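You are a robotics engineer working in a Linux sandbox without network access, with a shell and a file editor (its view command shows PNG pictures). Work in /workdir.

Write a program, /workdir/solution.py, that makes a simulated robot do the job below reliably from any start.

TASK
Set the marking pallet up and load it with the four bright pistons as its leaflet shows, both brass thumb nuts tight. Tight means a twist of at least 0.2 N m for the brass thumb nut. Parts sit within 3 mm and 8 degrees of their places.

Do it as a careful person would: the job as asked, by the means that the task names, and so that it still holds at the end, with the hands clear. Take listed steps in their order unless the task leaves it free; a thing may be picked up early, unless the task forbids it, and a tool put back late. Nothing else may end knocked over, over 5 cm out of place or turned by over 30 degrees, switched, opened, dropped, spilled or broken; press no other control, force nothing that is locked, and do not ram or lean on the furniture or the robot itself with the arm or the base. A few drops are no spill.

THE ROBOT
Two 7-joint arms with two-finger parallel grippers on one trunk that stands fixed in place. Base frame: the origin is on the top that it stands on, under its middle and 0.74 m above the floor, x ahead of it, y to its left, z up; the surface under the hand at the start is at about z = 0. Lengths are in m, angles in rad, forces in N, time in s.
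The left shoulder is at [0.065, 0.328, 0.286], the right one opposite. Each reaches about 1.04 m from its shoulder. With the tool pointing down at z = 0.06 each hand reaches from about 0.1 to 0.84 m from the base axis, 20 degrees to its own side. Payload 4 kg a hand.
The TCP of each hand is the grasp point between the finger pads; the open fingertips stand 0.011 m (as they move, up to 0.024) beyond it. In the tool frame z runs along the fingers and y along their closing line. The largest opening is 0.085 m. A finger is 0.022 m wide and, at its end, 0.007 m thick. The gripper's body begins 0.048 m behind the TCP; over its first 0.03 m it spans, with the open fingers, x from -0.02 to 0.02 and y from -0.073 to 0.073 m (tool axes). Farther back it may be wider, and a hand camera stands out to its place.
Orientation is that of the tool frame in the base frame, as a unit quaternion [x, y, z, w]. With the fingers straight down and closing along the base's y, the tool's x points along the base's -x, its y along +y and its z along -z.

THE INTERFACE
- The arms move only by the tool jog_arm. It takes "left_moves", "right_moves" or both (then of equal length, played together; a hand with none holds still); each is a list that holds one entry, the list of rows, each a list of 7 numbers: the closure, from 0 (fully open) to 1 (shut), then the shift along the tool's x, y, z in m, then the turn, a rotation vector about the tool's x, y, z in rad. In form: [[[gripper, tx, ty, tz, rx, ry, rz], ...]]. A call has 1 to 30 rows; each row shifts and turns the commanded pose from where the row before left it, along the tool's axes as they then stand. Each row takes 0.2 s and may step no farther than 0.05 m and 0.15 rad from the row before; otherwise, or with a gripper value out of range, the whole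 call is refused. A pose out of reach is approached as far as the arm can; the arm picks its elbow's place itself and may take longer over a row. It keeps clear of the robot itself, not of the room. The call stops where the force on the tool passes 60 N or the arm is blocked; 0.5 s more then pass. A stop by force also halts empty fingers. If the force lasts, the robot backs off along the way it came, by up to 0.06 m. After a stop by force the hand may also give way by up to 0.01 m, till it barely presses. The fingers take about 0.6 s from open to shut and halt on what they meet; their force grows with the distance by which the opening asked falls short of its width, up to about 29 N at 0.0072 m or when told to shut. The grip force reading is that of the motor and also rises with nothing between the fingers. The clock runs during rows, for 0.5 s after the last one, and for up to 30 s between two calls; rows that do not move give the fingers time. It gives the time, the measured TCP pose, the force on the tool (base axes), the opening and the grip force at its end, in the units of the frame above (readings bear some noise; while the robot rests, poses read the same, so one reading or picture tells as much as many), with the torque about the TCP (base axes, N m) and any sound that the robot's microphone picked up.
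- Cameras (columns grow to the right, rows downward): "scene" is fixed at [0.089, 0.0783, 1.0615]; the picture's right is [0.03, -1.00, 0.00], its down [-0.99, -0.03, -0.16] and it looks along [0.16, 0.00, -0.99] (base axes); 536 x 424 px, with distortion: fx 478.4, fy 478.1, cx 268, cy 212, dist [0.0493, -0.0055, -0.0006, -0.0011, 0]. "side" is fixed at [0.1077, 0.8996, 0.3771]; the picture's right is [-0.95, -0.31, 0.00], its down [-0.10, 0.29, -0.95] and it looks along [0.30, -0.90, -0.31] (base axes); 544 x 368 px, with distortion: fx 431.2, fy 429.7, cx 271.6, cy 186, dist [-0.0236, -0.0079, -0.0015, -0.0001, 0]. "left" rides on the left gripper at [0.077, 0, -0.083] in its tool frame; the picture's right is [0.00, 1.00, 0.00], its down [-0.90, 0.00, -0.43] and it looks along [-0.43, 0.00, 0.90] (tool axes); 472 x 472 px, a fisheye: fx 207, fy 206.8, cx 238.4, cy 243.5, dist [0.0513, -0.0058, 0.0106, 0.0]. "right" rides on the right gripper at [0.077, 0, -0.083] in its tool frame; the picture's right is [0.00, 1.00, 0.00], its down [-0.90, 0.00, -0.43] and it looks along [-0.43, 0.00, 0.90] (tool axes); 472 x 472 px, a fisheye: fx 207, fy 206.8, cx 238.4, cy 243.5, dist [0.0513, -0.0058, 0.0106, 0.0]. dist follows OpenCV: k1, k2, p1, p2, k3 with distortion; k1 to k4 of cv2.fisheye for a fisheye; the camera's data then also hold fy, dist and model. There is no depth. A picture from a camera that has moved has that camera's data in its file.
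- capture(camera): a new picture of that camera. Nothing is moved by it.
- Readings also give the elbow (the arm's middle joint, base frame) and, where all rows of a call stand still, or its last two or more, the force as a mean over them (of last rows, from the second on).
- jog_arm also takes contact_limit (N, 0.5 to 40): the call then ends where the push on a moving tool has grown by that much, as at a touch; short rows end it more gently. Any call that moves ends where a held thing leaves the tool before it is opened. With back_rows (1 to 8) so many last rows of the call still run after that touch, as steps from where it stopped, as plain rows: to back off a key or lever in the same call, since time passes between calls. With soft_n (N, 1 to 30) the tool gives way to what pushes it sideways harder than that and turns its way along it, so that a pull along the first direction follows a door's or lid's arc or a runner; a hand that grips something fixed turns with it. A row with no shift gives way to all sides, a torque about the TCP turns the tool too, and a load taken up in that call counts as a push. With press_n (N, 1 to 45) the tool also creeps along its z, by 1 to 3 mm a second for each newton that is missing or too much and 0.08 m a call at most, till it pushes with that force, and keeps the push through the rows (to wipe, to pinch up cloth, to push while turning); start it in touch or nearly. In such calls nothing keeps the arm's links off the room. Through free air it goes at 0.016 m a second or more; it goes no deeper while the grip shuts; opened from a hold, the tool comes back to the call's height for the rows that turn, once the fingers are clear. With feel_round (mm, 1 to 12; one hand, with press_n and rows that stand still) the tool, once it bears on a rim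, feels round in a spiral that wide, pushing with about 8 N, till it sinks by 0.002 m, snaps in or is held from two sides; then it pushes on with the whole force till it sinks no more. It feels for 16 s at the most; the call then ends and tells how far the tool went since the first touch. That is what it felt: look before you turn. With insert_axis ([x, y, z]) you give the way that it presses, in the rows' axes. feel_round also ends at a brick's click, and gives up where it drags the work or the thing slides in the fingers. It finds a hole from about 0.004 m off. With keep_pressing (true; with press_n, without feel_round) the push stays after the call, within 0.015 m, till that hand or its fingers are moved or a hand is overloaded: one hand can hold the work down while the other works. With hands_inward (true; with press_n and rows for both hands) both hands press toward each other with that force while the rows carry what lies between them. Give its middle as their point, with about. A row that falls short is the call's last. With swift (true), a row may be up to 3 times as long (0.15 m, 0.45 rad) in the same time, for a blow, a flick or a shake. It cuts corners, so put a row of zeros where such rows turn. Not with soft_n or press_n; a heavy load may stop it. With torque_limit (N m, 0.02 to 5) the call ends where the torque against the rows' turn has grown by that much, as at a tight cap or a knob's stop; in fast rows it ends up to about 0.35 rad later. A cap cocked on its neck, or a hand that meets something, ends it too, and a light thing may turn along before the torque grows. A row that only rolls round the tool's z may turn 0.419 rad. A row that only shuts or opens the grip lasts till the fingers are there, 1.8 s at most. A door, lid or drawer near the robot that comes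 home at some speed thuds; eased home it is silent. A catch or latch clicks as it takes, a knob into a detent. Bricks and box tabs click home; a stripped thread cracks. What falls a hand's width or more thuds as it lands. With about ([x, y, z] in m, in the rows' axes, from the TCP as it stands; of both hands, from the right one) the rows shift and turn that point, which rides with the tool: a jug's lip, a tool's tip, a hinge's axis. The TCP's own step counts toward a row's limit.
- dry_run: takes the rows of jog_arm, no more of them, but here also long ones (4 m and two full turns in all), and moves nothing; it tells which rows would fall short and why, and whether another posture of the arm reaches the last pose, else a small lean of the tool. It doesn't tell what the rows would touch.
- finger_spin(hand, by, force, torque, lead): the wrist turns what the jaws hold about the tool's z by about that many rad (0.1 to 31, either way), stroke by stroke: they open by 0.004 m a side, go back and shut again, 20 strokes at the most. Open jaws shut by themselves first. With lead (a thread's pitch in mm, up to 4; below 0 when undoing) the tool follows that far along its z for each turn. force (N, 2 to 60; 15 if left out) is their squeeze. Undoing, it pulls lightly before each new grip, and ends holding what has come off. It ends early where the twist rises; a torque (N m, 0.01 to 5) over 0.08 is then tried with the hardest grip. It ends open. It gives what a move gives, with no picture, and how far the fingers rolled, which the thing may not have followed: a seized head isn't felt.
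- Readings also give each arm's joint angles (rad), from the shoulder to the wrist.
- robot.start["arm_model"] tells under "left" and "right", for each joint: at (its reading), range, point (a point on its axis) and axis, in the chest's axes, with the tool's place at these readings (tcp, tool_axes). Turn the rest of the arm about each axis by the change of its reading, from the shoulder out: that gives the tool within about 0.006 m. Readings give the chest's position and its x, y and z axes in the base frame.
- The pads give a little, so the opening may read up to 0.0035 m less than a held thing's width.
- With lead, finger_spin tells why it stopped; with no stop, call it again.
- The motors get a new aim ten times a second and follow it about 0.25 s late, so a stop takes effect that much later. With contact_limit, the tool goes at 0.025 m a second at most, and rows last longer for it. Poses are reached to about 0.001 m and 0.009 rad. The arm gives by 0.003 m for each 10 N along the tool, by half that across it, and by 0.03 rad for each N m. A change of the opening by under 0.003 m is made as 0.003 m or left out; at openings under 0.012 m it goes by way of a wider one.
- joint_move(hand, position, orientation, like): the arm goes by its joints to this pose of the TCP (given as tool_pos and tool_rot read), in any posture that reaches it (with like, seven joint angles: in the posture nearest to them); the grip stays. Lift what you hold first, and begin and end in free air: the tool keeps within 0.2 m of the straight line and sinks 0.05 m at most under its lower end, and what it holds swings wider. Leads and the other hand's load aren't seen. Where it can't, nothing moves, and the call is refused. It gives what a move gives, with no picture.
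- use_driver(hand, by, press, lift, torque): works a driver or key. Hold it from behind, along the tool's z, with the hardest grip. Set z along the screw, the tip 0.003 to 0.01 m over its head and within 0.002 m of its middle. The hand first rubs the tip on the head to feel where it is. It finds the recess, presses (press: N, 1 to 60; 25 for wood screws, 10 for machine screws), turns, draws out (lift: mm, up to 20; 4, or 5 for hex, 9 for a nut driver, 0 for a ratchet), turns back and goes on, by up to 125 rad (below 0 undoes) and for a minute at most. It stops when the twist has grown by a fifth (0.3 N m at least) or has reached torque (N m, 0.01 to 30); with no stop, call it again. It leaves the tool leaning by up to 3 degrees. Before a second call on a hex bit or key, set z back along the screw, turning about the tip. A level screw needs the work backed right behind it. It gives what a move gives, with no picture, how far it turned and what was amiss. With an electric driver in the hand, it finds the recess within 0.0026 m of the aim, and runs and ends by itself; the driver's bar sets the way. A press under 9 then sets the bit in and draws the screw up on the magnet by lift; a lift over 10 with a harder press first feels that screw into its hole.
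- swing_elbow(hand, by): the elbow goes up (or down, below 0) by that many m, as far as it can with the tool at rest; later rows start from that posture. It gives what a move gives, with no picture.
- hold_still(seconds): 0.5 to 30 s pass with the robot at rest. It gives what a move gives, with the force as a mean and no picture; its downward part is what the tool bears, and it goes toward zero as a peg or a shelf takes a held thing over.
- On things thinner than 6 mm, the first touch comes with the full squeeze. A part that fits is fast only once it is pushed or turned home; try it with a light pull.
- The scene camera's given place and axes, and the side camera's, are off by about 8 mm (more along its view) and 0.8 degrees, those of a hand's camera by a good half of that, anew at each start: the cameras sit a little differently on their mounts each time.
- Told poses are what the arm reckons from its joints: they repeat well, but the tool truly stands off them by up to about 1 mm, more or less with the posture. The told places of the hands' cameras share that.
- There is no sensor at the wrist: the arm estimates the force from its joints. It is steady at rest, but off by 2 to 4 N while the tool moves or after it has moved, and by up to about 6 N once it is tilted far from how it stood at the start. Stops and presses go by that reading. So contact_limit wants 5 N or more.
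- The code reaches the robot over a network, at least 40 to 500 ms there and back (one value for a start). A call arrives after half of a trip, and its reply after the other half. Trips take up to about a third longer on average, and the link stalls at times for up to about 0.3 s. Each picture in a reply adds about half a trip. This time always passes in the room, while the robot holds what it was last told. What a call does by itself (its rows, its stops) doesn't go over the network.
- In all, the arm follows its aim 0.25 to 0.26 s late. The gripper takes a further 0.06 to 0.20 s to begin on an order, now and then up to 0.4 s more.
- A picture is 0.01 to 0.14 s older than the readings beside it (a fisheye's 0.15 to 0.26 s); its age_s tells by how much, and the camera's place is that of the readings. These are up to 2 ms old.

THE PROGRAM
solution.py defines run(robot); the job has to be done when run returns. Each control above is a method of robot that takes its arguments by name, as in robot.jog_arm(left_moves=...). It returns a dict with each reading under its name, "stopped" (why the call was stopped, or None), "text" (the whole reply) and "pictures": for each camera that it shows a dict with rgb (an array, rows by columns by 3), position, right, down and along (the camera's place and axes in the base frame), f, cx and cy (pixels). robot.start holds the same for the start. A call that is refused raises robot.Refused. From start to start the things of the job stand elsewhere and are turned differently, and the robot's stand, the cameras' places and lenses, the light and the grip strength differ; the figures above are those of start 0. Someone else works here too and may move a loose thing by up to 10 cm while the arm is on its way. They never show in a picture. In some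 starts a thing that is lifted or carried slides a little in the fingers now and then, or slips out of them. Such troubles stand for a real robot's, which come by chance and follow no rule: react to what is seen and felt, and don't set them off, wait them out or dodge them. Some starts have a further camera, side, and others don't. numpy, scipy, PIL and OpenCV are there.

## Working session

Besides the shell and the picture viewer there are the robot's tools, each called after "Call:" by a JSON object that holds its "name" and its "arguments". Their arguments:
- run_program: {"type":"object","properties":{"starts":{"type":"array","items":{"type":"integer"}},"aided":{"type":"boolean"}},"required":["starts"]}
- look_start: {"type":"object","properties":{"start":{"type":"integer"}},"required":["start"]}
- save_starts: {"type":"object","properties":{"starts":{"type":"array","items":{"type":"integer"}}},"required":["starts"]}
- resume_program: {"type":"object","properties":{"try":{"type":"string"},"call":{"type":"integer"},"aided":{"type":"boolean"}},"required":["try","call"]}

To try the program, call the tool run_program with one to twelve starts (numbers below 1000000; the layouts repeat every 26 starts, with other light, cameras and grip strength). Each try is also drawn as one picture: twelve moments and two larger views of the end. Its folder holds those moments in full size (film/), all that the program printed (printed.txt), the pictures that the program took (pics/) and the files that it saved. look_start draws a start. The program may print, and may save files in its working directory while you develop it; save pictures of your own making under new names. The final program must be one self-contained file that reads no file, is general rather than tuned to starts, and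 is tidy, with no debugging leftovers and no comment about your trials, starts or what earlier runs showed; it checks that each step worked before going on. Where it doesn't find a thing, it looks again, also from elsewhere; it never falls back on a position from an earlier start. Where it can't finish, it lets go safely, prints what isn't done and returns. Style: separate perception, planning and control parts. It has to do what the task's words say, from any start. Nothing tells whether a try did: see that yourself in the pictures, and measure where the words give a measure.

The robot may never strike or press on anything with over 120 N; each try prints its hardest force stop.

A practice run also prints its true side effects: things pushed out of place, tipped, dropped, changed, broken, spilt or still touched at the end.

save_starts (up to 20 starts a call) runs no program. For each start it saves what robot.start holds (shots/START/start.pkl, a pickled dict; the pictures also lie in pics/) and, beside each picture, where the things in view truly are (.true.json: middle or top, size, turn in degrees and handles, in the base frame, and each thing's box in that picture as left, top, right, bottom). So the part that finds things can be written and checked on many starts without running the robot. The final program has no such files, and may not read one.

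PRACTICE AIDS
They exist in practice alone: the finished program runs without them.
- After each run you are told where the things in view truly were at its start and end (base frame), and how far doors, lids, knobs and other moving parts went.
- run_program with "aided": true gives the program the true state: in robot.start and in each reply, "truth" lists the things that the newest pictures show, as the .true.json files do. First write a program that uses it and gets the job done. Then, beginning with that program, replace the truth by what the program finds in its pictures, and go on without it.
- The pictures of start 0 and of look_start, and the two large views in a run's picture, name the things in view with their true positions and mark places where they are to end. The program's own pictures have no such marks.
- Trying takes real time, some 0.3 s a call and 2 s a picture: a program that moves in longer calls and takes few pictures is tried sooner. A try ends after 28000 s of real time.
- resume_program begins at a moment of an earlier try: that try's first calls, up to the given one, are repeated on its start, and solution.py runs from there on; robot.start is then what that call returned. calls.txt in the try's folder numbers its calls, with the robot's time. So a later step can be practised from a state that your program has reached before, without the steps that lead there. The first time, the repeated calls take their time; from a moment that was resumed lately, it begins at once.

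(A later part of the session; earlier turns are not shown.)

```bash
cd /workdir; cat src/47_calibrate.py src/50_layout.py src/55_detect.py src/56_ground.py
```

```text
def calibrate(sights, pallet):
    """Finds how a hand's camera truly sits on its mount, and the pallet's pose with it."""
    spread = np.array([0.03, 0.03, 0.02 * MM, 0.001, 0.001, 0.1] + [0.005] * 3 + [0.015] * 3)
    mount, total = np.eye(4), np.zeros(12)
    for reach in (14, 10, 7, 4, 3, 2, 1.5, 1.5):
        edges = [find_edges(view, PALLET, pallet, blockers, reach) for view, blockers in sights]
        rows = [np.hstack([e.jacobian(pallet), -e.jacobian(view.frame)])
                for e, (view, _) in zip(edges, sights)]
        step = robust_step(np.vstack(rows), np.concatenate([e.offsets for e in edges]),
                           np.concatenate([e.found * e.weights for e in edges]), spread, total, reach / 2)
        pallet, mount, total = pallet @ twist(step[:6]), mount @ twist(step[6:]), total + step
        for view, _ in sights:
            view.frame = view.told @ mount
    return mount, Fit(pallet, [e.support() for e in edges], [e.weights.sum() for e in edges])
# ======================================================================================
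# Perception: the bench, the pallet, the kit board and the leaflets
# ======================================================================================

CELL = 0.005
GRID_X, GRID_Y = np.arange(-0.25, 0.95, CELL), np.arange(-0.9, 1.3, CELL)


def plan_of(views, layer, height):
    """A colour layer as seen from above at one height, and how well each cell was seen."""
    cells = np.stack(np.broadcast_arrays(GRID_X[:, None], GRID_Y, height), axis=-1)
    total, weight = np.zeros((2,) + cells.shape[:2], np.float32)
    for view in views:
        pixels = view.project(cells)
        drop = unit(view.eye - cells)[..., 2]
        share = view.sample(view.unblocked(), pixels) * ramp(drop, 0.1, 0.6) * view.trust
        share *= (2 * MM / np.maximum(view.pixel_size(cells), MM)) ** 2
        total += share * view.sample(view.layer(layer), pixels)
        weight += share
    return total / (weight + 1e-6), weight > 0.03


def stamp(probes, yaws):
    """How well a pattern of (plan, points, weight) probes matches at each cell, and at which yaw."""
    best = np.full((len(GRID_X), len(GRID_Y)), -np.inf, np.float32)
    best_yaw, rim = np.zeros_like(best), 64
    padded = [np.pad(plan * np.float32(weight / len(points)), rim) for plan, points, weight in probes]
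    for yaw in yaws:
        score = np.zeros_like(best)
        for plan, (_, points, _) in zip(padded, probes):
            for i, j in np.round(points @ turn(Z, yaw)[:2, :2].T / CELL).astype(int) + rim:
                score += plan[i:i + score.shape[0], j:j + score.shape[1]]
        best_yaw[score > best] = yaw
        best = np.maximum(best, score)
    return best, best_yaw


def peak_of(score, yaws, height):
    i, j = np.unravel_index(np.argmax(score), score.shape)
    return score[i, j], flat_pose(GRID_X[i], GRID_Y[j], height, float(yaws[i, j]))


def signed_plan(views, layer, height):
    """1 where the colour is, -1 where it is not, and 0 where nothing was seen."""
    plan, seen = plan_of(views, layer, height)
    return (2 * plan - 1) * seen


def rectangle(half_x, half_y, spacing):
    corners = np.array([(half_x, half_y), (-half_x, half_y), (-half_x, -half_y), (half_x, -half_y)])
    return np.vstack([line(a, b, spacing)[0] for a, b in zip(corners, np.roll(corners, 1, axis=0))])


def levelled(frame):
    """A pose of the pallet, laid flat on the bench."""
    return flat_pose(*frame[:2, 3], PALLET_TOP, yaw_of(frame))


def find_pallet(view):
    """Looks for the pallet's coloured rings and its outline in one picture."""
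    probes = [(signed_plan([view], "grey", PALLET_TOP), rectangle(0.095, 0.09, 0.06), 0.25),
              (signed_plan([view], "grey", PALLET_TOP), rectangle(0.118, 0.112, 0.06), -0.15)]
    for colour, seats in SEATS.items():
        rings = [circle(0.0155, np.array([x, y, 0]) * MM, Z, 1)[0][::2, :2] for x, y in seats]
        probes.append((plan_of([view], colour, PALLET_TOP)[0], np.vstack(rings), 0.5))
    _, frame = peak_of(*stamp(probes, np.radians(np.arange(0, 180, 4))), PALLET_TOP)
    return fit_pallet([(view, view.blockers)], frame)


def fit_pallet(sights, frame):
    """Fits the pallet both ways round; only its socket tells them apart."""
    twins = [frame, frame @ flat_pose(0, 0, 0, np.pi)]
    fits = [fit_edges(PALLET, twin, sights, (10, 10, 8, 1, 1, 5), (6, 4, 3, 2, 1.5)) for twin in twins]
    socket = Model(PALLET.paints[1:2])
    return max(fits, key=lambda fit: fit.support + 0.3 * fit_edges(
        socket, fit.frame, sights, (1, 1, 0, 0, 0, 0), (2,)).support)


def find_kit(views, pallet):
    plan = signed_plan(views, "paper", KIT_TOP)
    cells = np.stack(np.broadcast_arrays(GRID_X[:, None], GRID_Y, 0.01), axis=-1)
    plan[PALLET.solid[:1].moved(pallet).distance(cells) < 0.005] = -1
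    probes = [(plan, rectangle(0.088, 0.135, 0.04), 0.4), (plan, rectangle(0.04, 0.08, 0.06), 0.2),
              (plan, rectangle(0.108, 0.155, 0.04), -0.4)]
    score, frame = peak_of(*stamp(probes, np.radians(np.arange(0, 180, 3))), KIT_TOP)
    sights = [(view, view.blockers) for view in views if view.trust == 1]
    if score < 0.45:
        return None
    return fit_edges(KIT, frame, sights, (8, 8, 0, 0, 0, 3), (5, 3, 2)).frame if sights else frame


def find_leaflets(views):
    """The leaflets stand at the bench's far side, leaning back, and face the robot."""
    probes = []
    for up in (0.012, 0.08, 0.15, 0.22, 0.29):
        x, _, z = apply(LEAFLET_SLOPE, up * Z)
        plan = signed_plan(views, "paper", z)
        probes += [(plan, np.array([(x, -0.2), (x, 0.2)]), 0.05), (plan, np.array([(x, -0.222), (x, 0.222)]), -0.05)]
    across = np.linspace(-0.2, 0.2, 9)
    for up, weight in ((0.008, 0.2), (-0.012, -0.2), (0.304, 0.05), (0.325, -0.05)):
        x, _, z = apply(LEAFLET_SLOPE, up * Z)
        probes.append((signed_plan(views, "paper", z), np.stack(np.broadcast_arrays(x, across), -1), weight))
    score, yaws = stamp(probes, np.radians(np.arange(-24, 25, 2)))
    score[GRID_X < 0.35] = 0
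    sights, leaflets = [(view, view.blockers) for view in views if view.trust == 1], []
    while len(leaflets) < 2:
        match, frame = peak_of(score, yaws, 0.0)
        if match < 0.42:
            break
        if sights:
            frame = fit_edges(LEAFLET, frame, sights, (8, 8, 0, 0, 0, 2), (5, 3, 2)).frame
        leaflets.append(frame)
        score[:, np.abs(GRID_Y - frame[1, 3]) < 0.42] = 0
    return leaflets


def find_bench_end(views, beyond):
    """The y of the bench's left end: the longest line past a given y where the wood gives out."""
    wood, seen = plan_of(views, "wood", 0.0)
    step = (wood[:, :-4] - wood[:, 4:]) * (seen[:, :-4] & seen[:, 4:])
    score = ndimage.uniform_filter1d(step.sum(axis=0), 3) * (GRID_Y[2:-2] > beyond)
    return GRID_Y[2:-2][np.argmax(score)] if score.max() * CELL > 0.1 else None
# ======================================================================================
# Perception: the loose parts
# ======================================================================================

STEADY, LEANING = (6, 6, 0.6, 0.7, 0.7, 10), (6, 6, 6, 9, 9, 9)
DOUBTFUL, LIKELY, SURE, CERTAIN = 0.35, 0.5, 0.65, 0.8
STAMP, SLACK, FALLEN = 30, 7, 0.7


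@dataclass(eq=False)
class Part:
    """A part as last seen; since is the first picture that can show it lying like this."""

    kind: Kind
    frame: np.ndarray
    spread: tuple
    score: float = 0.0
    since: int = 0
    grain: float = 1.0
    goal: np.ndarray = None
    edges: float = 0.0

    @property
    def middle(self):
        return apply(self.frame, self.kind.model.middle)

    @property
    def fallen(self):
        return tilt_of(self.frame) > FALLEN

    @property
    def trusted(self):
        """A fallen part has so many ways to match that it counts only when seen from near."""
        return (self.goal is not None or self.score > SURE and self.grain < 1.2 * MM
                or self.score > CERTAIN and not self.fallen)

    @property
    def solid(self):
        return self.kind.model.solid.moved(self.frame)


def resting_turns(kind, tilts):
    """The ways in which a kind can lie at the given tilts, as far as its outline tells them apart."""
    yaws = np.radians(np.arange(0, 360, 15))
    rolls = [0.0] if kind.is_round else np.radians(np.arange(0, 360 / kind.symmetry, 45))
    turns = []
    for tilt in tilts:
        if tilt % 180:
            turns += [turn(Z, yaws) @ turn(X, math.radians(tilt)) @ turn(Z, roll) for roll in rolls]
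        else:
            own = yaws[:1] if kind.is_round else yaws[:len(yaws) // kind.symmetry]
            turns.append(turn(Z, own) @ turn(X, math.radians(tilt)))
    return np.concatenate(turns)


def resting_poses(kind, tilts, view, ray, level):
    """Poses in which a kind rests on the given level with its coloured middle on a ray."""
    turns = resting_turns(kind, tilts)
    heights = level - (turns[:, 2] @ kind.model.hull.T).min(axis=1)
    in_hole = (turns[:, 2, 2] > 0.999) & (heights > level + MM) & (level > 0)
    turns = np.concatenate([turns, turns[in_hole]])
    heights = np.concatenate([heights, np.full(in_hole.sum(), level)])
    middles = turns @ kind.model.middle
    points = view.eye + ray * ((heights + middles[:, 2] - view.eye[2]) / ray[2])[:, None]
    return pose(points - middles, turns)


def match_outlines(view, model, frames, blockers, lookalikes):
    """Slides the outline of each pose over the model's colour; gives scores and shifted poses."""
    middles = apply(frames, [model.middle])[:, 0]
    along, reach = unit(middles[0] - view.eye), np.median(norm(middles - view.eye))
    across = swing(-Z, along)[:, :2].T
    cell = model.blob_radius / (STAMP / 2 - 3.5)
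    steps = (np.arange(STAMP + 2 * SLACK) - (STAMP - 1) / 2 - SLACK) * cell
    cells = view.eye + reach * along + steps[:, None, None] * across[1] + steps[:, None] * across[0]
    known = view.sees(cells) & (blockers.entry(view.eye, cells) > 1)
    known &= np.isinf(lookalikes.entry(view.eye, cells))
    member = view.sample(view.layer(model.colour), view.project(cells)) * known
    rays = apply(frames, model.blob.hull().reshape(-1, 3)) - view.eye
    corners = (rays @ across.T) * (reach / cell / (rays @ along))[..., None] + (STAMP - 1) / 2
    stamps = np.zeros((len(frames), 2, STAMP, STAMP), np.uint8)
    for (inside, band), pieces in zip(stamps, np.round(corners * 16).astype(np.int32).reshape(len(frames), -1, 32, 2)):
        for points in pieces:
            middle = points.mean(axis=0)
            points = points - 7 * unit(points - middle)
            cv2.fillConvexPoly(inside, cv2.convexHull(points.astype(np.int32)), 1, cv2.LINE_8, 4)
        band[:] = cv2.dilate(inside, np.ones((5, 5), np.uint8)) - inside
    stamps = stamps.reshape(-1, STAMP * STAMP).astype(np.float32)
    windows = np.lib.stride_tricks.sliding_window_view(np.float32([member, known]), (STAMP, STAMP), (1, 2))
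    coloured, seen = np.moveaxis((stamps @ windows.reshape(-1, STAMP * STAMP).T).reshape(len(stamps), 2, -1), 1, 0)
    share = coloured / np.maximum(seen, 0.75 * stamps.sum(axis=1)[:, None] + 1)
    scores = share[0::2] - share[1::2]
    rows, columns = np.divmod(scores.argmax(axis=1), 2 * SLACK + 1)
    rays = along * reach + cell * np.stack([columns - SLACK, rows - SLACK], axis=-1) @ across
    found = view.eye + rays * ((middles[:, 2] - view.eye[2]) / rays[:, 2])[:, None]
    return scores.max(axis=1), shifted(frames, found - middles)


def best_outlines(kind, scores, frames, count):
    """The best matching poses that differ from each other."""
    chosen = []
    for i in np.argsort(-scores)[:60]:
        if len(chosen) == count or scores[i] < max(0.35, scores.max() - 0.2):
            break
        turns = [kind.mismatch(frames[i], other, kind.is_round)[1] for _, other in chosen]
        heights = [abs(frames[i, 2, 3] - other[2, 3]) for _, other in chosen]
        if all(angle > 0.35 or height > 8 * MM for angle, height in zip(turns, heights)):
            chosen.append((scores[i], frames[i]))
    return chosen


def crown_share(kind, frame, view, blockers):
    """How much of a piston's crown, round its bowl, is evenly light."""
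    points = apply(frame, circle(0.38 * kind.width, kind.model.middle, Z, 4 * MM)[0])
    clear = view.sees(points) & (blockers.entry(view.eye, points) > 1)
    return (view.sample(view.layer("grey"), view.project(points[clear])).sum() + 1) / (clear.sum() + 1)


def bore_angle(kind, frame, sights):
    """The turn about a piston's axis that lays its pin bore on the darkest spot of its side."""
    mark = kind.model.marks[-1]
    centre = mark.points.mean(axis=0)
    rim = (mark.points - centre)[np.abs(mark.points - centre)[:, 2] < 4 * MM]
    inside, beside = centre + np.vstack([0.6 * rim, 0.25 * rim]), centre + rim * [1.45, 1, 1]
    angles = np.radians(np.arange(0, 360, 2.0))
    turned_frames = frame @ pose(matrix=turn(Z, angles))
    evidence = np.zeros(len(angles))
    for view, blockers in sights:
        points = [apply(turned_frames, p) for p in (inside, beside)]
        dark, light = (view.sample(view.layer("shade"), view.project(p)).mean(axis=1) for p in points)
        middles = points[0].mean(axis=1)
        facing = np.sum(unit(view.eye - middles) * turned_frames[:, :3, 1], axis=1)
        clear = (view.sees(points[1]) & (blockers.entry(view.eye, points[1]) > 1)).all(axis=1)
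        size = np.clip(facing * 5 * MM / view.pixel_size(middles) - 0.5, 0, 3)
        evidence += clear * size * (np.minimum(dark - light, 1.2) - 0.25)
    evidence = ndimage.gaussian_filter1d(evidence.reshape(2, -1).sum(axis=0), 1.5, mode="wrap")
    return wrap(angles[np.argmax(evidence)], np.pi), evidence.max()
class Ground:
    """Where the bench has been seen bare, and where something unknown stands on it."""

    PITCH, LEVELS = 0.01, np.array([0.004, 0.025, 0.05, 0.08])

    def __init__(self):
        x, y = np.arange(-0.04, 0.75, self.PITCH), np.arange(-0.6, 1.15, self.PITCH)
        self.cells = np.stack(np.meshgrid(x, y, self.LEVELS, indexing="ij"), axis=-1)
        self.spots = self.cells[:, :, 0] * [1, 1, 0]
        self.bare = np.zeros(self.cells.shape[:3], bool)
        self.filled = np.zeros(self.cells.shape[:3], int)
        self.searched = np.zeros(self.cells.shape[:2], bool)

    def note(self, view, known):
        """Wood frees all that lies before it; anything else that isn't known may fill it."""
        explained = view.covered_by(known.grown(4 * MM))
        wood = cv2.blur(view.layer("wood"), (3, 3))
        pixels = view.project(self.cells)
        usable = (view.sample(view.unblocked(), pixels) > 0.99) & (view.pixel_size(self.cells) < 2.6 * MM)
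        usable &= unit(view.eye - self.cells)[..., 2] > 0.35
        self.bare |= usable & (view.sample(wood, pixels) > 0.5)
        self.filled += usable & (view.sample(np.maximum(wood, explained), pixels) < 0.2)
        near = usable[..., 1] & (view.pixel_size(self.spots) < 1.9 * MM)
        near[near] = known.entry(view.eye, self.cells[..., 1, :][near]) > 0.9
        self.searched |= near

    def clutter(self, bench_end, known):
        """Upright blocks round the things that were seen but are none of the known ones."""
        solid = (self.filled > 0) & ~self.bare
        foot = solid[..., 0] & (self.spots[..., 1] < bench_end - 0.03) & (self.spots[..., 0] > 0.02)
        foot[foot] = known.distance(self.cells[..., 0, :][foot]) > 0.02
        foot = ndimage.binary_opening(foot, np.ones((2, 2)))
        heights = np.append(0, self.LEVELS + 0.02)[np.cumprod(solid, axis=-1).sum(axis=-1)] * foot
        blocks = []
        for i, j in np.unique(np.argwhere(foot) // 4, axis=0) * 4:
            tile = np.s_[i:i + 4, j:j + 4]
            points = self.spots[tile][foot[tile]]
            low, high = points.min(axis=0) - self.PITCH / 2, points.max(axis=0) + self.PITCH / 2
            high[2] = np.percentile(heights[tile][foot[tile]], 75)
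            blocks.append(piece((low + high) / 2, (high - low) / 2))
        return joined(blocks)

    def bare_spots(self):
        return self.spots[ndimage.binary_erosion(self.bare[..., 0], iterations=3)]

    def next_search(self, wanted, near):
        """The middle of the best patch that is wanted and not yet searched; it then counts as searched."""
        unseen = ndimage.gaussian_filter((wanted & ~self.searched).astype(float), 0.06 / self.PITCH)
        if unseen.max() < 0.05:
            return None
        worth = unseen * np.exp(-norm(self.spots - near) / 0.15) * (unseen >= 0.05)
        spot = self.spots[np.unravel_index(np.argmax(worth), worth.shape)]
        self.searched |= norm(self.spots - spot) < 0.08
        return spot
```

```bash
cd /workdir; cat src/58_scene.py src/60_space.py
```

```text
class Scene:
    """What is known of the bench, kept up to date from the hands' pictures."""

    def __init__(self):
        self.views, self.parts, self.leaflets = [], [], []
        self.pallet = self.kit = self.bench_end = self.changed = None
        self.clutter, self.ground = Solid(), Ground()

    def read_layout(self, views):
        """Finds the things that stay where they are; what a picture doesn't show is kept."""
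        if self.pallet is None:
            fits = [find_pallet(view) for view in views]
            fit = max(fits, key=lambda f: f.support * min(1, f.counts[0] / 400))
            if fit.support < 0.6 or fit.counts[0] < 300:
                return
            self.pallet = levelled(fit.frame)
        kit = find_kit(views, self.pallet)
        self.kit = self.kit if kit is None else kit
        self.leaflets = find_leaflets(views) or self.leaflets
        beyond = (self.pallet if self.kit is None else self.kit)[1, 3] + 0.08
        self.bench_end = find_bench_end(views, beyond) or self.bench_end or beyond

    def middle(self):
        """The middle of the work place."""
        return np.mean([frame[:3, 3] for frame in (self.pallet, self.kit) if frame is not None], axis=0)

    def expect_change(self, point):
        """Notes that things near a point may no longer lie as they were seen."""
        self.changed = np.array(point) * [1, 1, 0]

    def furniture(self):
        solid = joined(LEAFLET.solid.moved(frame) for frame in self.leaflets)
        for model, frame in ((PALLET, self.pallet), (KIT, self.kit)):
            solid += Solid() if frame is None else model.solid.moved(frame)
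        return solid

    def room(self):
        """The bench top, the wall behind the leaflets, and the space past the bench's end behind the arm."""
        wall = min([frame[0, 3] for frame in self.leaflets], default=0.55) / MM + 190
        return (block((-1500, 1500), (-2000, 2000), (-200, 0)) + block((wall, 1500), (-2000, 2000), (0, 2000))
                + block((-900, 50), (self.bench_end / MM, 2000), (0, 2000)) + self.stands())

    def stands(self):
        return joined(LEAFLET_STAND.moved(frame) for frame in self.leaflets)

    def obstacles(self, but=None):
        return self.room() + self.furniture() + self.clutter + self.solids(but)

    def solids(self, but=None):
        return joined(part.solid for part in self.parts if part is not but)

    def sight(self, view, but=None):
        """A picture with all that may hide something in it."""
        return view, view.blockers + self.furniture().grown(-0.7 * MM) + self.solids(but).grown(-0.3 * MM)

    def level_under(self, view, ray):
        """The height of the board or bench top on which a thing along this ray would stand."""
        levels = [0.0]
        for model, frame in ((PALLET, self.pallet), (KIT, self.kit)):
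            if frame is not None:
                point = view.eye + ray * (frame[2, 3] + 0.02 - view.eye[2]) / ray[2]
                edge = np.min(model.blob.half[0, :2] - np.abs(apply(inverse(frame), point)[:2]))
                levels = [frame[2, 3]] + levels * int(edge < 0.03) if edge > -0.015 else levels
        return levels

    def loose(self, kind):
        return [part for part in self.parts if part.kind is kind and part.goal is None]

    def missing(self, kind):
        return sum(part.kind is kind and part.trusted for part in self.parts) < len(kind.goals)

    def open_goals(self, kind):
        return [goal for goal in kind.goals if all(part.goal is not goal for part in self.parts)]

    def next_kind(self):
        """The kind of the leaflet's first step that is still to do."""
        return next((kind for kind in STEPS if self.open_goals(kind)), None)

    def claim_goal(self, part, least=LIKELY):
        """Counts a part as seated if it is seen in one of its open places; a nut has to be tightened too."""
        for goal in self.open_goals(part.kind):
            distance, angle = part.kind.mismatch(part.frame, self.pallet @ goal)
            if part.score > least and distance < 0.0025 and angle < 0.12 and part.kind is not NUT:
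                part.goal = goal

    def strays(self):
        """Loose parts that lie on the pallet."""
        plate = PALLET.solid[:1].moved(self.pallet)
        return [part for part in self.parts if part.goal is None and part.score > LIKELY
                and plate.distance(part.middle * [1, 1, 0] + 0.01 * Z) < 0.002]

    def witnesses(self, part, view):
        """The sharpest earlier pictures that show a place from other sides than this one does."""
        point, chosen = part.middle, [view]
        earlier = [v for v in self.views[part.since:] if v is not view and v.pixel_size(point) < 2.2 * MM]
        for other in sorted(earlier[-40:], key=lambda v: v.pixel_size(point)):
            if (all(unit(point - other.eye) @ unit(point - v.eye) < 0.97 for v in chosen)
                    and other.sees(point) and other.blockers.entry(other.eye, point) > 1):
                chosen.append(other)
        return chosen[1:3]

    def refine(self, part, view, known=None, reaches=(4, 3, 2, 1.5)):
        """A part fitted to a picture, and to earlier ones as far as they agree."""
        kind, model = part.kind, part.kind.model
        sights = [self.sight(v, known) for v in [view] + self.witnesses(part, view)]
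        frame = part.frame
        fit = fit_edges(model, frame, sights[:1], part.spread, reaches)
        if fit.supports[0] > 0.35 and len(sights) > 1:
            joint = fit_edges(model, fit.frame if part.spread is STEADY else frame, sights, part.spread, reaches)
            if joint.supports[0] > fit.supports[0] - 0.08:
                fit = joint
        if part.spread is STEADY:
            middle = apply(fit.frame, model.middle)
            fit.frame = turned(fit.frame, swing(fit.frame[:3, 2], frame[:3, 2]), middle)
            fit.frame[2, 3] = frame[2, 3]
        elif fit.supports[0] > 0.35:
            fit = self.rested(model, fit, sights[:len(fit.supports)])
        agreeing = sum(max(0, support - 0.4) for support in fit.supports[1:])
        score = fit.supports[0] + 0.15 * agreeing + 0.03 * (part.spread is STEADY)
        if kind in PISTONS:
            score *= ramp(crown_share(kind, fit.frame, *sights[0]), 0.55, 0.9)
            sights = [sight for sight, support in zip(sights, fit.supports) if support > 0.4] or sights[:1]
            fit.frame = fit.frame @ flat_pose(0, 0, 0, bore_angle(kind, fit.frame, sights)[0])
        if tilt_of(fit.frame) > FALLEN:
            score -= 0.2 * ramp(abs(self.clearance(model, fit.frame, known)), 0.003, 0.01)
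        return Part(kind, fit.frame, part.spread, score, part.since, view.pixel_size(part.middle), None, fit.counts[0])

    def clearance(self, model, frame, known):
        """How far a thing in this pose would float over all that could bear it, or else sink into it."""
        seated = joined(part.solid for part in self.parts if part.goal is not None and part is not known)
        return (self.room() + self.furniture() + seated).distance(apply(frame, model.hull)).min()

    def rested(self, model, fit, sights):
        """A fit slid along the line of sight till it touches what lies under it, if the pictures agree."""
        view = sights[0][0]
        ray = unit(apply(fit.frame, model.middle) - view.eye)
        lowest = apply(fit.frame, model.hull)[:, 2].min()
        drop = min((level - lowest for level in self.level_under(view, ray)), key=abs)
        again = fit_edges(model, shifted(fit.frame, ray * drop / ray[2]), sights, (3, 3, 0.2, 1.5, 1.5, 5), (2, 1.5))
        return again if again.support > fit.support - 0.04 else fit

    def seats_near(self, kind, view, ray):
        """The open places of a kind that lie along a ray."""
        frames = [self.pallet @ goal for goal in self.open_goals(kind)]
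        return [frame for frame in frames
                if norm(np.cross(apply(frame, kind.model.middle) - view.eye, ray)) < kind.model.blob_radius]

    def guesses(self, kind, fallen, view, ray, known):
        """Poses of a kind, fallen or more or less upright, whose outlines match what is seen along a ray."""
        tilts, (_, blockers) = kind.falls if fallen else (0,) + kind.leans, self.sight(view, known)
        if not tilts:
            return []
        frames = np.concatenate([resting_poses(kind, tilts, view, ray, level) for level in self.level_under(view, ray)])
        matches = match_outlines(view, kind.model, frames, blockers, self.lookalikes(kind.model.colour, known))
        seats = self.seats_near(kind, view, ray) if kind is self.next_kind() and not fallen else []
        return best_outlines(kind, *matches, 10 if fallen else 4) + [(SURE, frame) for frame in seats]

    def identify(self, view, ray, colour, known=None, tracked=None):
        """The part of this colour that best explains what is seen along a ray, if any does.

        Of two poses that fit alike, the one that accounts for more edges is the better.
        """
        kinds = [kind for kind in STEPS if kind.model.colour == colour and self.open_goals(kind)]
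        found, best = [tracked] * bool(tracked), None
        for fallen in (False, True):
            for kind in kinds:
                for outline, frame in self.guesses(kind, fallen, view, ray, known):
                    spread = STEADY if abs(frame[2, 2]) > 0.999 else LEANING
                    part = self.refine(Part(kind, frame, spread, since=known.since if known else 0), view, known)
                    part.score = 0.75 * part.score + 0.25 * outline - 0.03 * fallen
                    found.append(part)
            found = [part for part in found if part.score > LIKELY]
            best = max(found, default=None, key=lambda part: part.score * (
                1 + part.edges / max(other.edges for other in found if other.kind is part.kind)))
            if best and best.score > CERTAIN:
                break
        return best

    def lookalikes(self, colour, but=None):
        """Known things that show the same colour."""
        solid = joined(part.solid for part in self.parts if part is not but and part.kind.model.colour == colour)
        if colour in SEATS:
            solid += joined(rod(41, (0, 1), x, y) for x, y in SEATS[colour]).moved(self.pallet)
        return solid

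    def unexplained(self, view, colour):
        """Rays through the middles of the patches of a colour that nothing known accounts for."""
        mask = (view.layer(colour) * view.unblocked() > 0.5).astype(np.uint8)
        rays = view.rays(np.stack([columns, rows], axis=-1))
        spots = view.eye + rays * (-view.eye[2] / np.minimum(rays[:, 2:], -0.3))
        keep = (rays[:, 2] < -0.3) & (spots[:, 1] < self.bench_end + 0.06) & (np.abs(spots[:, 0] - 0.3) < 0.5)
        hiding = self.lookalikes(colour) + self.stands()
        hiding += self.furniture() if colour == "grey" else Solid()
        hiding += PALLET.solid.moved(self.pallet)[2:] if colour == "dark" else Solid()
        keep[keep] = np.isinf(hiding.grown(2 * MM).entry(view.eye, spots[keep]))
        mask[rows[~keep], columns[~keep]] = 0
        _, _, stats, centres = cv2.connectedComponentsWithStats(mask)
        radii = [kind.model.blob_radius for kind in STEPS if kind.model.colour == colour]
        found = []
        for area, ray in zip(stats[1:, cv2.CC_STAT_AREA], view.rays(centres[1:])):
            grain = view.pixel_size(view.eye + ray * (0.02 - view.eye[2]) / ray[2])
            if grain < 2.4 * MM and 0.4 * min(radii) < grain * math.sqrt(area) < 2.6 * max(radii):
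                found.append(ray)
        return found

    def in_sight(self, view, part):
        _, blockers = self.sight(view, part)
        points = apply(part.frame, part.kind.model.blob.grown(-MM).hull().reshape(-1, 3))
        points = points[points[:, 2] >= np.median(points[:, 2]) - MM]
        clear = view.sample(view.unblocked(), view.project(points)) > 0.99
        return np.mean(clear & (blockers.entry(view.eye, points) > 1)) > 0.75

    def update(self, view, focus=None):
        """Checks the loose parts in a new picture, the one in focus afresh, and looks for missing ones."""
        self.views.append(view)
        for part in [p for p in self.parts if p.goal is None]:
            grain = view.pixel_size(part.middle)
            if part is focus or (grain < max(MM, 0.8 * part.grain) and self.in_sight(view, part)):
                self.recheck(part, view, part is focus)
        for colour in dict.fromkeys(kind.model.colour for kind in STEPS if self.missing(kind)):
            for ray in self.unexplained(view, colour):
                part = self.identify(view, ray, colour)
                if part and (self.solids() + self.stands()).distance(part.middle) > 2 * MM:
                    self.parts.append(part)
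                    self.claim_goal(part)
        self.parts = [part for part in self.parts if part.trusted or self.missing(part.kind)]
        fixed = self.furniture() + self.stands()
        self.ground.note(view, fixed + joined(part.solid for part in self.parts if part.trusted))
        self.clutter = self.ground.clutter(self.bench_end, fixed + self.solids())

    def recheck(self, part, view, in_focus):
        """A part that a passing picture doesn't confirm is doubted at first, and forgotten the next time."""
        seen = self.refine(part, view, part)
        if seen.score < CERTAIN or seen.spread is LEANING:
            seen = self.identify(view, unit(part.middle - view.eye), part.kind.model.colour, part, seen) or seen
        if seen.score > LIKELY:
            vars(part).update(vars(seen))
            self.claim_goal(part)
        elif part.score > SURE and not in_focus:
            part.score = SURE
        else:
            self.parts.remove(part)

    def check_seated(self, views):
        """Forgets the seated parts that these pictures should show and don't."""
        for part in [p for p in self.parts if p.goal is not None]:
            supports = [self.find_seated(view, part.kind, part.frame, part).score
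                        for view in views if self.in_sight(view, part)]
            if max(supports, default=1.0) < DOUBTFUL:
                self.parts.remove(part)

    def fit_loaded_pallet(self, view, frame, reaches):
        seated = joined(part.solid for part in self.parts if part.goal is not None)
        loose = joined(part.solid for part in self.parts if part.goal is None)
        blockers = view.blockers + (loose + seated.moved(frame @ inverse(self.pallet))).grown(0.5 * MM)
        return fit_edges(PALLET, frame, [(view, blockers)], (4, 4, 0.4, 0.1, 0.1, 2), reaches)

    def follow_pallet(self, view):
        """Fits the pallet in a new picture, and tells whether it was found.

        Small differences are mostly the arm's own errors and count only in part.
        """
        fit = self.fit_loaded_pallet(view, self.pallet, (3, 2, 1.5, 1.5))
        if fit.counts[0] < 60:
            return True
        if fit.support < SURE:
            anew = levelled(find_pallet(view).frame)
            anew = anew @ flat_pose(0, 0, 0, np.pi * (anew[:, 0] @ self.pallet[:, 0] < 0))
            fits = [self.fit_loaded_pallet(view, frame, (6, 4, 3, 2, 1.5)) for frame in (self.pallet, anew)]
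            fit = max([fit] + [f for f in fits if f.counts[0] > 60], key=lambda f: f.support)
        if fit.support < SURE:
            return False
        distance, _ = gap(fit.frame, self.pallet)
        moved = distance > MM and fit.support > max(0.75, self.fit_loaded_pallet(view, self.pallet, ()).support + 0.15)
        self.set_pallet(between(self.pallet, fit.frame, 1.0 if moved else 0.4 * min(1, MM / distance)))
        return True

    def set_pallet(self, frame):
        frame = levelled(frame)
        for part in self.parts:
            if part.goal is not None:
                part.frame = frame @ inverse(self.pallet) @ part.frame
        self.pallet = frame

    def find_held(self, view, kind, tool, hold):
        """Where a held part sits in the tool's axes; it may have slid down or swung between the pads."""
        sights, best = [(view, view.blockers)], None
        pivot = apply(hold, np.mean(kind.face[1:]) * MM * Z)
        axes = swing(tool[:3, 2], -Z) @ tool[:3, :3]
        for swung, slid in itertools.product((0, -7, 7, -16, 16, -28, 28), (0, 4, 9)):
            guess = tool @ turned(hold, turn(Y, math.radians(swung)), pivot)
            spread = (0.35, 0.5, 1.5, 0.3, 3 if swung else 0.7, 1.5)
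            fit = fit_edges(kind.model, shifted(guess, -slid * MM * Z), sights, spread, (4, 3, 2, 1.5), axes)
            if best is None or fit.support > max(best.support + 0.05, 0.7):
                best = fit
            if best.support > (CERTAIN if swung or slid else LIKELY):
                break
        return Fit(inverse(tool) @ best.frame, best.supports, best.counts)

    def find_seated(self, view, kind, frame, known=None):
        """A part at the pose in which it was put down."""
        fit = fit_edges(kind.model, frame, [self.sight(view, known)], (0.6, 0.6, 0.4, 0.3, 0.3, 3), (3, 2, 1.5))
        spread = STEADY if tilt_of(frame) < 0.1 else LEANING
        return Part(kind, fit.frame, spread, fit.support, len(self.views), view.pixel_size(frame[:3, 3]))

    def tab_hole(self, view, point):
        """Where the hole in the tab of the seated spigot next to a point now is."""
        spigots = [p for p in self.parts if p.kind in SPIGOTS and p.goal is not None]
        part = min(spigots, key=lambda p: norm(p.middle - point))
        seat = self.pallet @ part.goal
        seat = part.kind.twin(seat, part.frame, True)
        fit = fit_edges(part.kind.model, seat, [self.sight(view, part)], (0.3, 0.3, 0.2, 0.1, 0.1, 4), (4, 3, 2, 1.5))
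        if fit.support > LIKELY:
            part.frame = fit.frame
        return apply(part.frame, np.array(TAB_HOLE) * MM)
# ======================================================================================
# Planning: free space, postures and routes
# ======================================================================================

SWIVELS = np.radians([0, -15, 15, -30, 30, -50, 50, -75, 75])
LEVERS = np.array([0.7, 0.7, 0.45, 0.55, 0.25, 0.33, 0.1])
LINK_RADII = np.array([0.066] * 4 + [0.06] * 5 + [0.05] * 2)
RAISED = np.array([0, 0.1, 0, 1.15, 0, 1.75, 0])
ROUTE_MARGIN, SIGHT = 0.014, 0.03


@functools.lru_cache(maxsize=None)
def hand_balls(opening, grain):
    """The hand as balls, from the fingertips back; a fine grain also marks the tips' corners."""
    hand = hand_solid(opening)
    corners = [(x * PAD_WIDTH / 2, y * (opening / 2 + out), fingertip(opening), 0)
               for x in (-1, 1) for y in (-1, 1) for out in (0, 0.007)]
    body = np.vstack([hand.balls(grain), camera_mounts().balls(0.014), corners])
    return body[np.argsort(-body[:, 2])]


def travel(a, b):
    """About how far the arm's farthest points go between two postures."""
    return norm((a - b) * LEVERS)


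class Space:
    """What one arm has to keep clear of, and the postures and routes that do."""

    def __init__(self, chain, solid):
        self.chain, self.solid = chain, solid

    def hand_room(self, tools, body):
        """The clearance of balls that ride on the tool, for each of its poses."""
        room = np.full(tools.shape[:-2], SIGHT)
        for chunk in np.array_split(body, -(-len(body) // 48)):
            points = apply(tools, chunk[:, :3])
            near = self.solid.around(points, chunk[:, 3].max() + SIGHT)
            room = np.minimum(room, (near.distance(points) - chunk[:, 3]).min(axis=-1))
        return room

    def arm_room(self, q, body):
        """The clearance of the links from the room, and of the hand from the upper arm."""
        shoulder, elbow, wrist, tool = (v[..., None, :] if v.shape[-1] == 3 else v for v in self.chain.joints(q))
        back = apply(tool, [-0.17 * Z])
        points = np.concatenate([a + np.array(shares)[:, None] * (b - a) for a, b, shares in (
            (shoulder, elbow, (0.45, 0.63, 0.82, 1)), (elbow, wrist, (0.2, 0.4, 0.6, 0.8, 1)),
            (wrist, back, (0.5, 1)))], axis=-2)
        room = (self.solid.around(points, 0.1).distance(points) - LINK_RADII).min(axis=-1)
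        hand, upper = apply(tool, body[:, :3]) - shoulder, elbow - shoulder
        share = np.clip(np.sum(hand * upper, axis=-1) / self.chain.upper ** 2, 0, 1)
        own = norm(hand - share[..., None] * upper) - body[:, 3] - LINK_RADII[0]
        return np.minimum(room, own.min(axis=-1))

    def room(self, q, body):
        return np.minimum(self.arm_room(q, body), self.hand_room(self.chain.tool(q), body))

    def postures(self, tools, *onward):
        """For each pose the easiest posture and its cost, and those at poses that follow from it."""
        body = hand_balls(0.04, 0.02)
        found = np.zeros((1 + len(onward), len(tools), 7))
        costs = np.full(len(tools), np.inf)
        reach = norm(tools[:, :3, 3] - self.chain.hand * tools[:, :3, 2] - self.chain.shoulder)
        possible = (reach > 0.235) & (reach < self.chain.upper + self.chain.fore - 0.004)
        for swivel in SWIVELS:
            todo = np.nonzero(possible & (costs > swivel ** 2 + 0.25))[0]
            if not len(todo):
                break
            q, good = self.chain.solve(tools[todo], swivel)
            chain = [q]
            for goals in onward:
                there, miss = self.chain.refine(q, goals[todo], 4)
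                good &= (miss < MM) & (np.abs(there - q).max(axis=-1) < 1.0)
                chain.append(there)
            chain = np.array(chain)
            slack = self.chain.slack(chain).min(axis=0)
            room = self.arm_room(chain, body).min(axis=0)
            cost = (swivel ** 2 + np.sum(ramp(slack, 0.25, 0.0) ** 2, axis=-1)
                    + ramp(chain[..., 3].min(axis=0), 0.6, 0.1) + ramp(room, SIGHT, 0.0))
            better = good & (slack.min(axis=-1) > 0.04) & (room > 0.004) & (cost < costs[todo])
            costs[todo[better]], found[:, todo[better]] = cost[better], chain[:, better]
        return costs, *found

    def route(self, start, goal, body):
        """Postures between which straight moves of the joints are free, or None."""
        ends = np.array([start, goal])
        end_room = self.room(ends, body)

        def is_free(q):
            away = np.stack([travel(q, end) for end in ends], axis=-1)
            return self.room(q, body) > np.minimum(ROUTE_MARGIN, (end_room - 2 * MM + 0.05 * away).min(axis=-1))

        nodes, verdicts = ends, {}
        for vias in self.detours(ends):
            vias = vias[(self.chain.slack(vias).min(axis=-1) > 0.05) & is_free(vias)]
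            nodes = np.vstack([nodes, vias[:40]])
            lengths = travel(nodes[:, None], nodes) + 0.05
            for edge, free in verdicts.items():
                lengths[edge] = lengths[edge[::-1]] = lengths[edge] if free else np.inf
            for _ in range(80):
                reached, previous = dijkstra(lengths, indices=1, return_predecessors=True)
                if np.isinf(reached[0]):
                    break
                path = [0]
                while path[-1] != 1:
                    path.append(int(previous[path[-1]]))
                for edge in zip(path, path[1:]):
                    if edge not in verdicts:
                        a, b = nodes[list(edge)]
                        steps = np.linspace(a, b, 3 + int(np.abs(a - b) @ LEVERS / 0.025))
                        verdicts[edge] = verdicts[edge[::-1]] = is_free(steps).all()
                    if not verdicts[edge]:
                        lengths[edge] = lengths[edge[::-1]] = np.inf
                        break
                else:
                    return nodes[path[1:]]
        return None

    def detours(self, ends):
        """Ever wilder postures to pass through: the straight way lifted, then drawn in, then any."""
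        line = np.linspace(*ends, 5)
        tools = self.chain.tool(line)
        yield np.vstack([self.chain.refine(line, shifted(tools, lift * Z))[0] for lift in (0.03, 0.07, 0.13, 0.22)])
        yield np.vstack([line + share * (RAISED - line) * [0, 1, 1, 1, 1, 1, 0] for share in (0.4, 0.7, 1)])
        chance = np.random.default_rng(0)
        for spread in (0.25, 0.5, 0.8, 1.1):
            yield ends[0] + chance.random((120, 1)) * (ends[1] - ends[0]) + chance.normal(0, spread, (120, 7))
```

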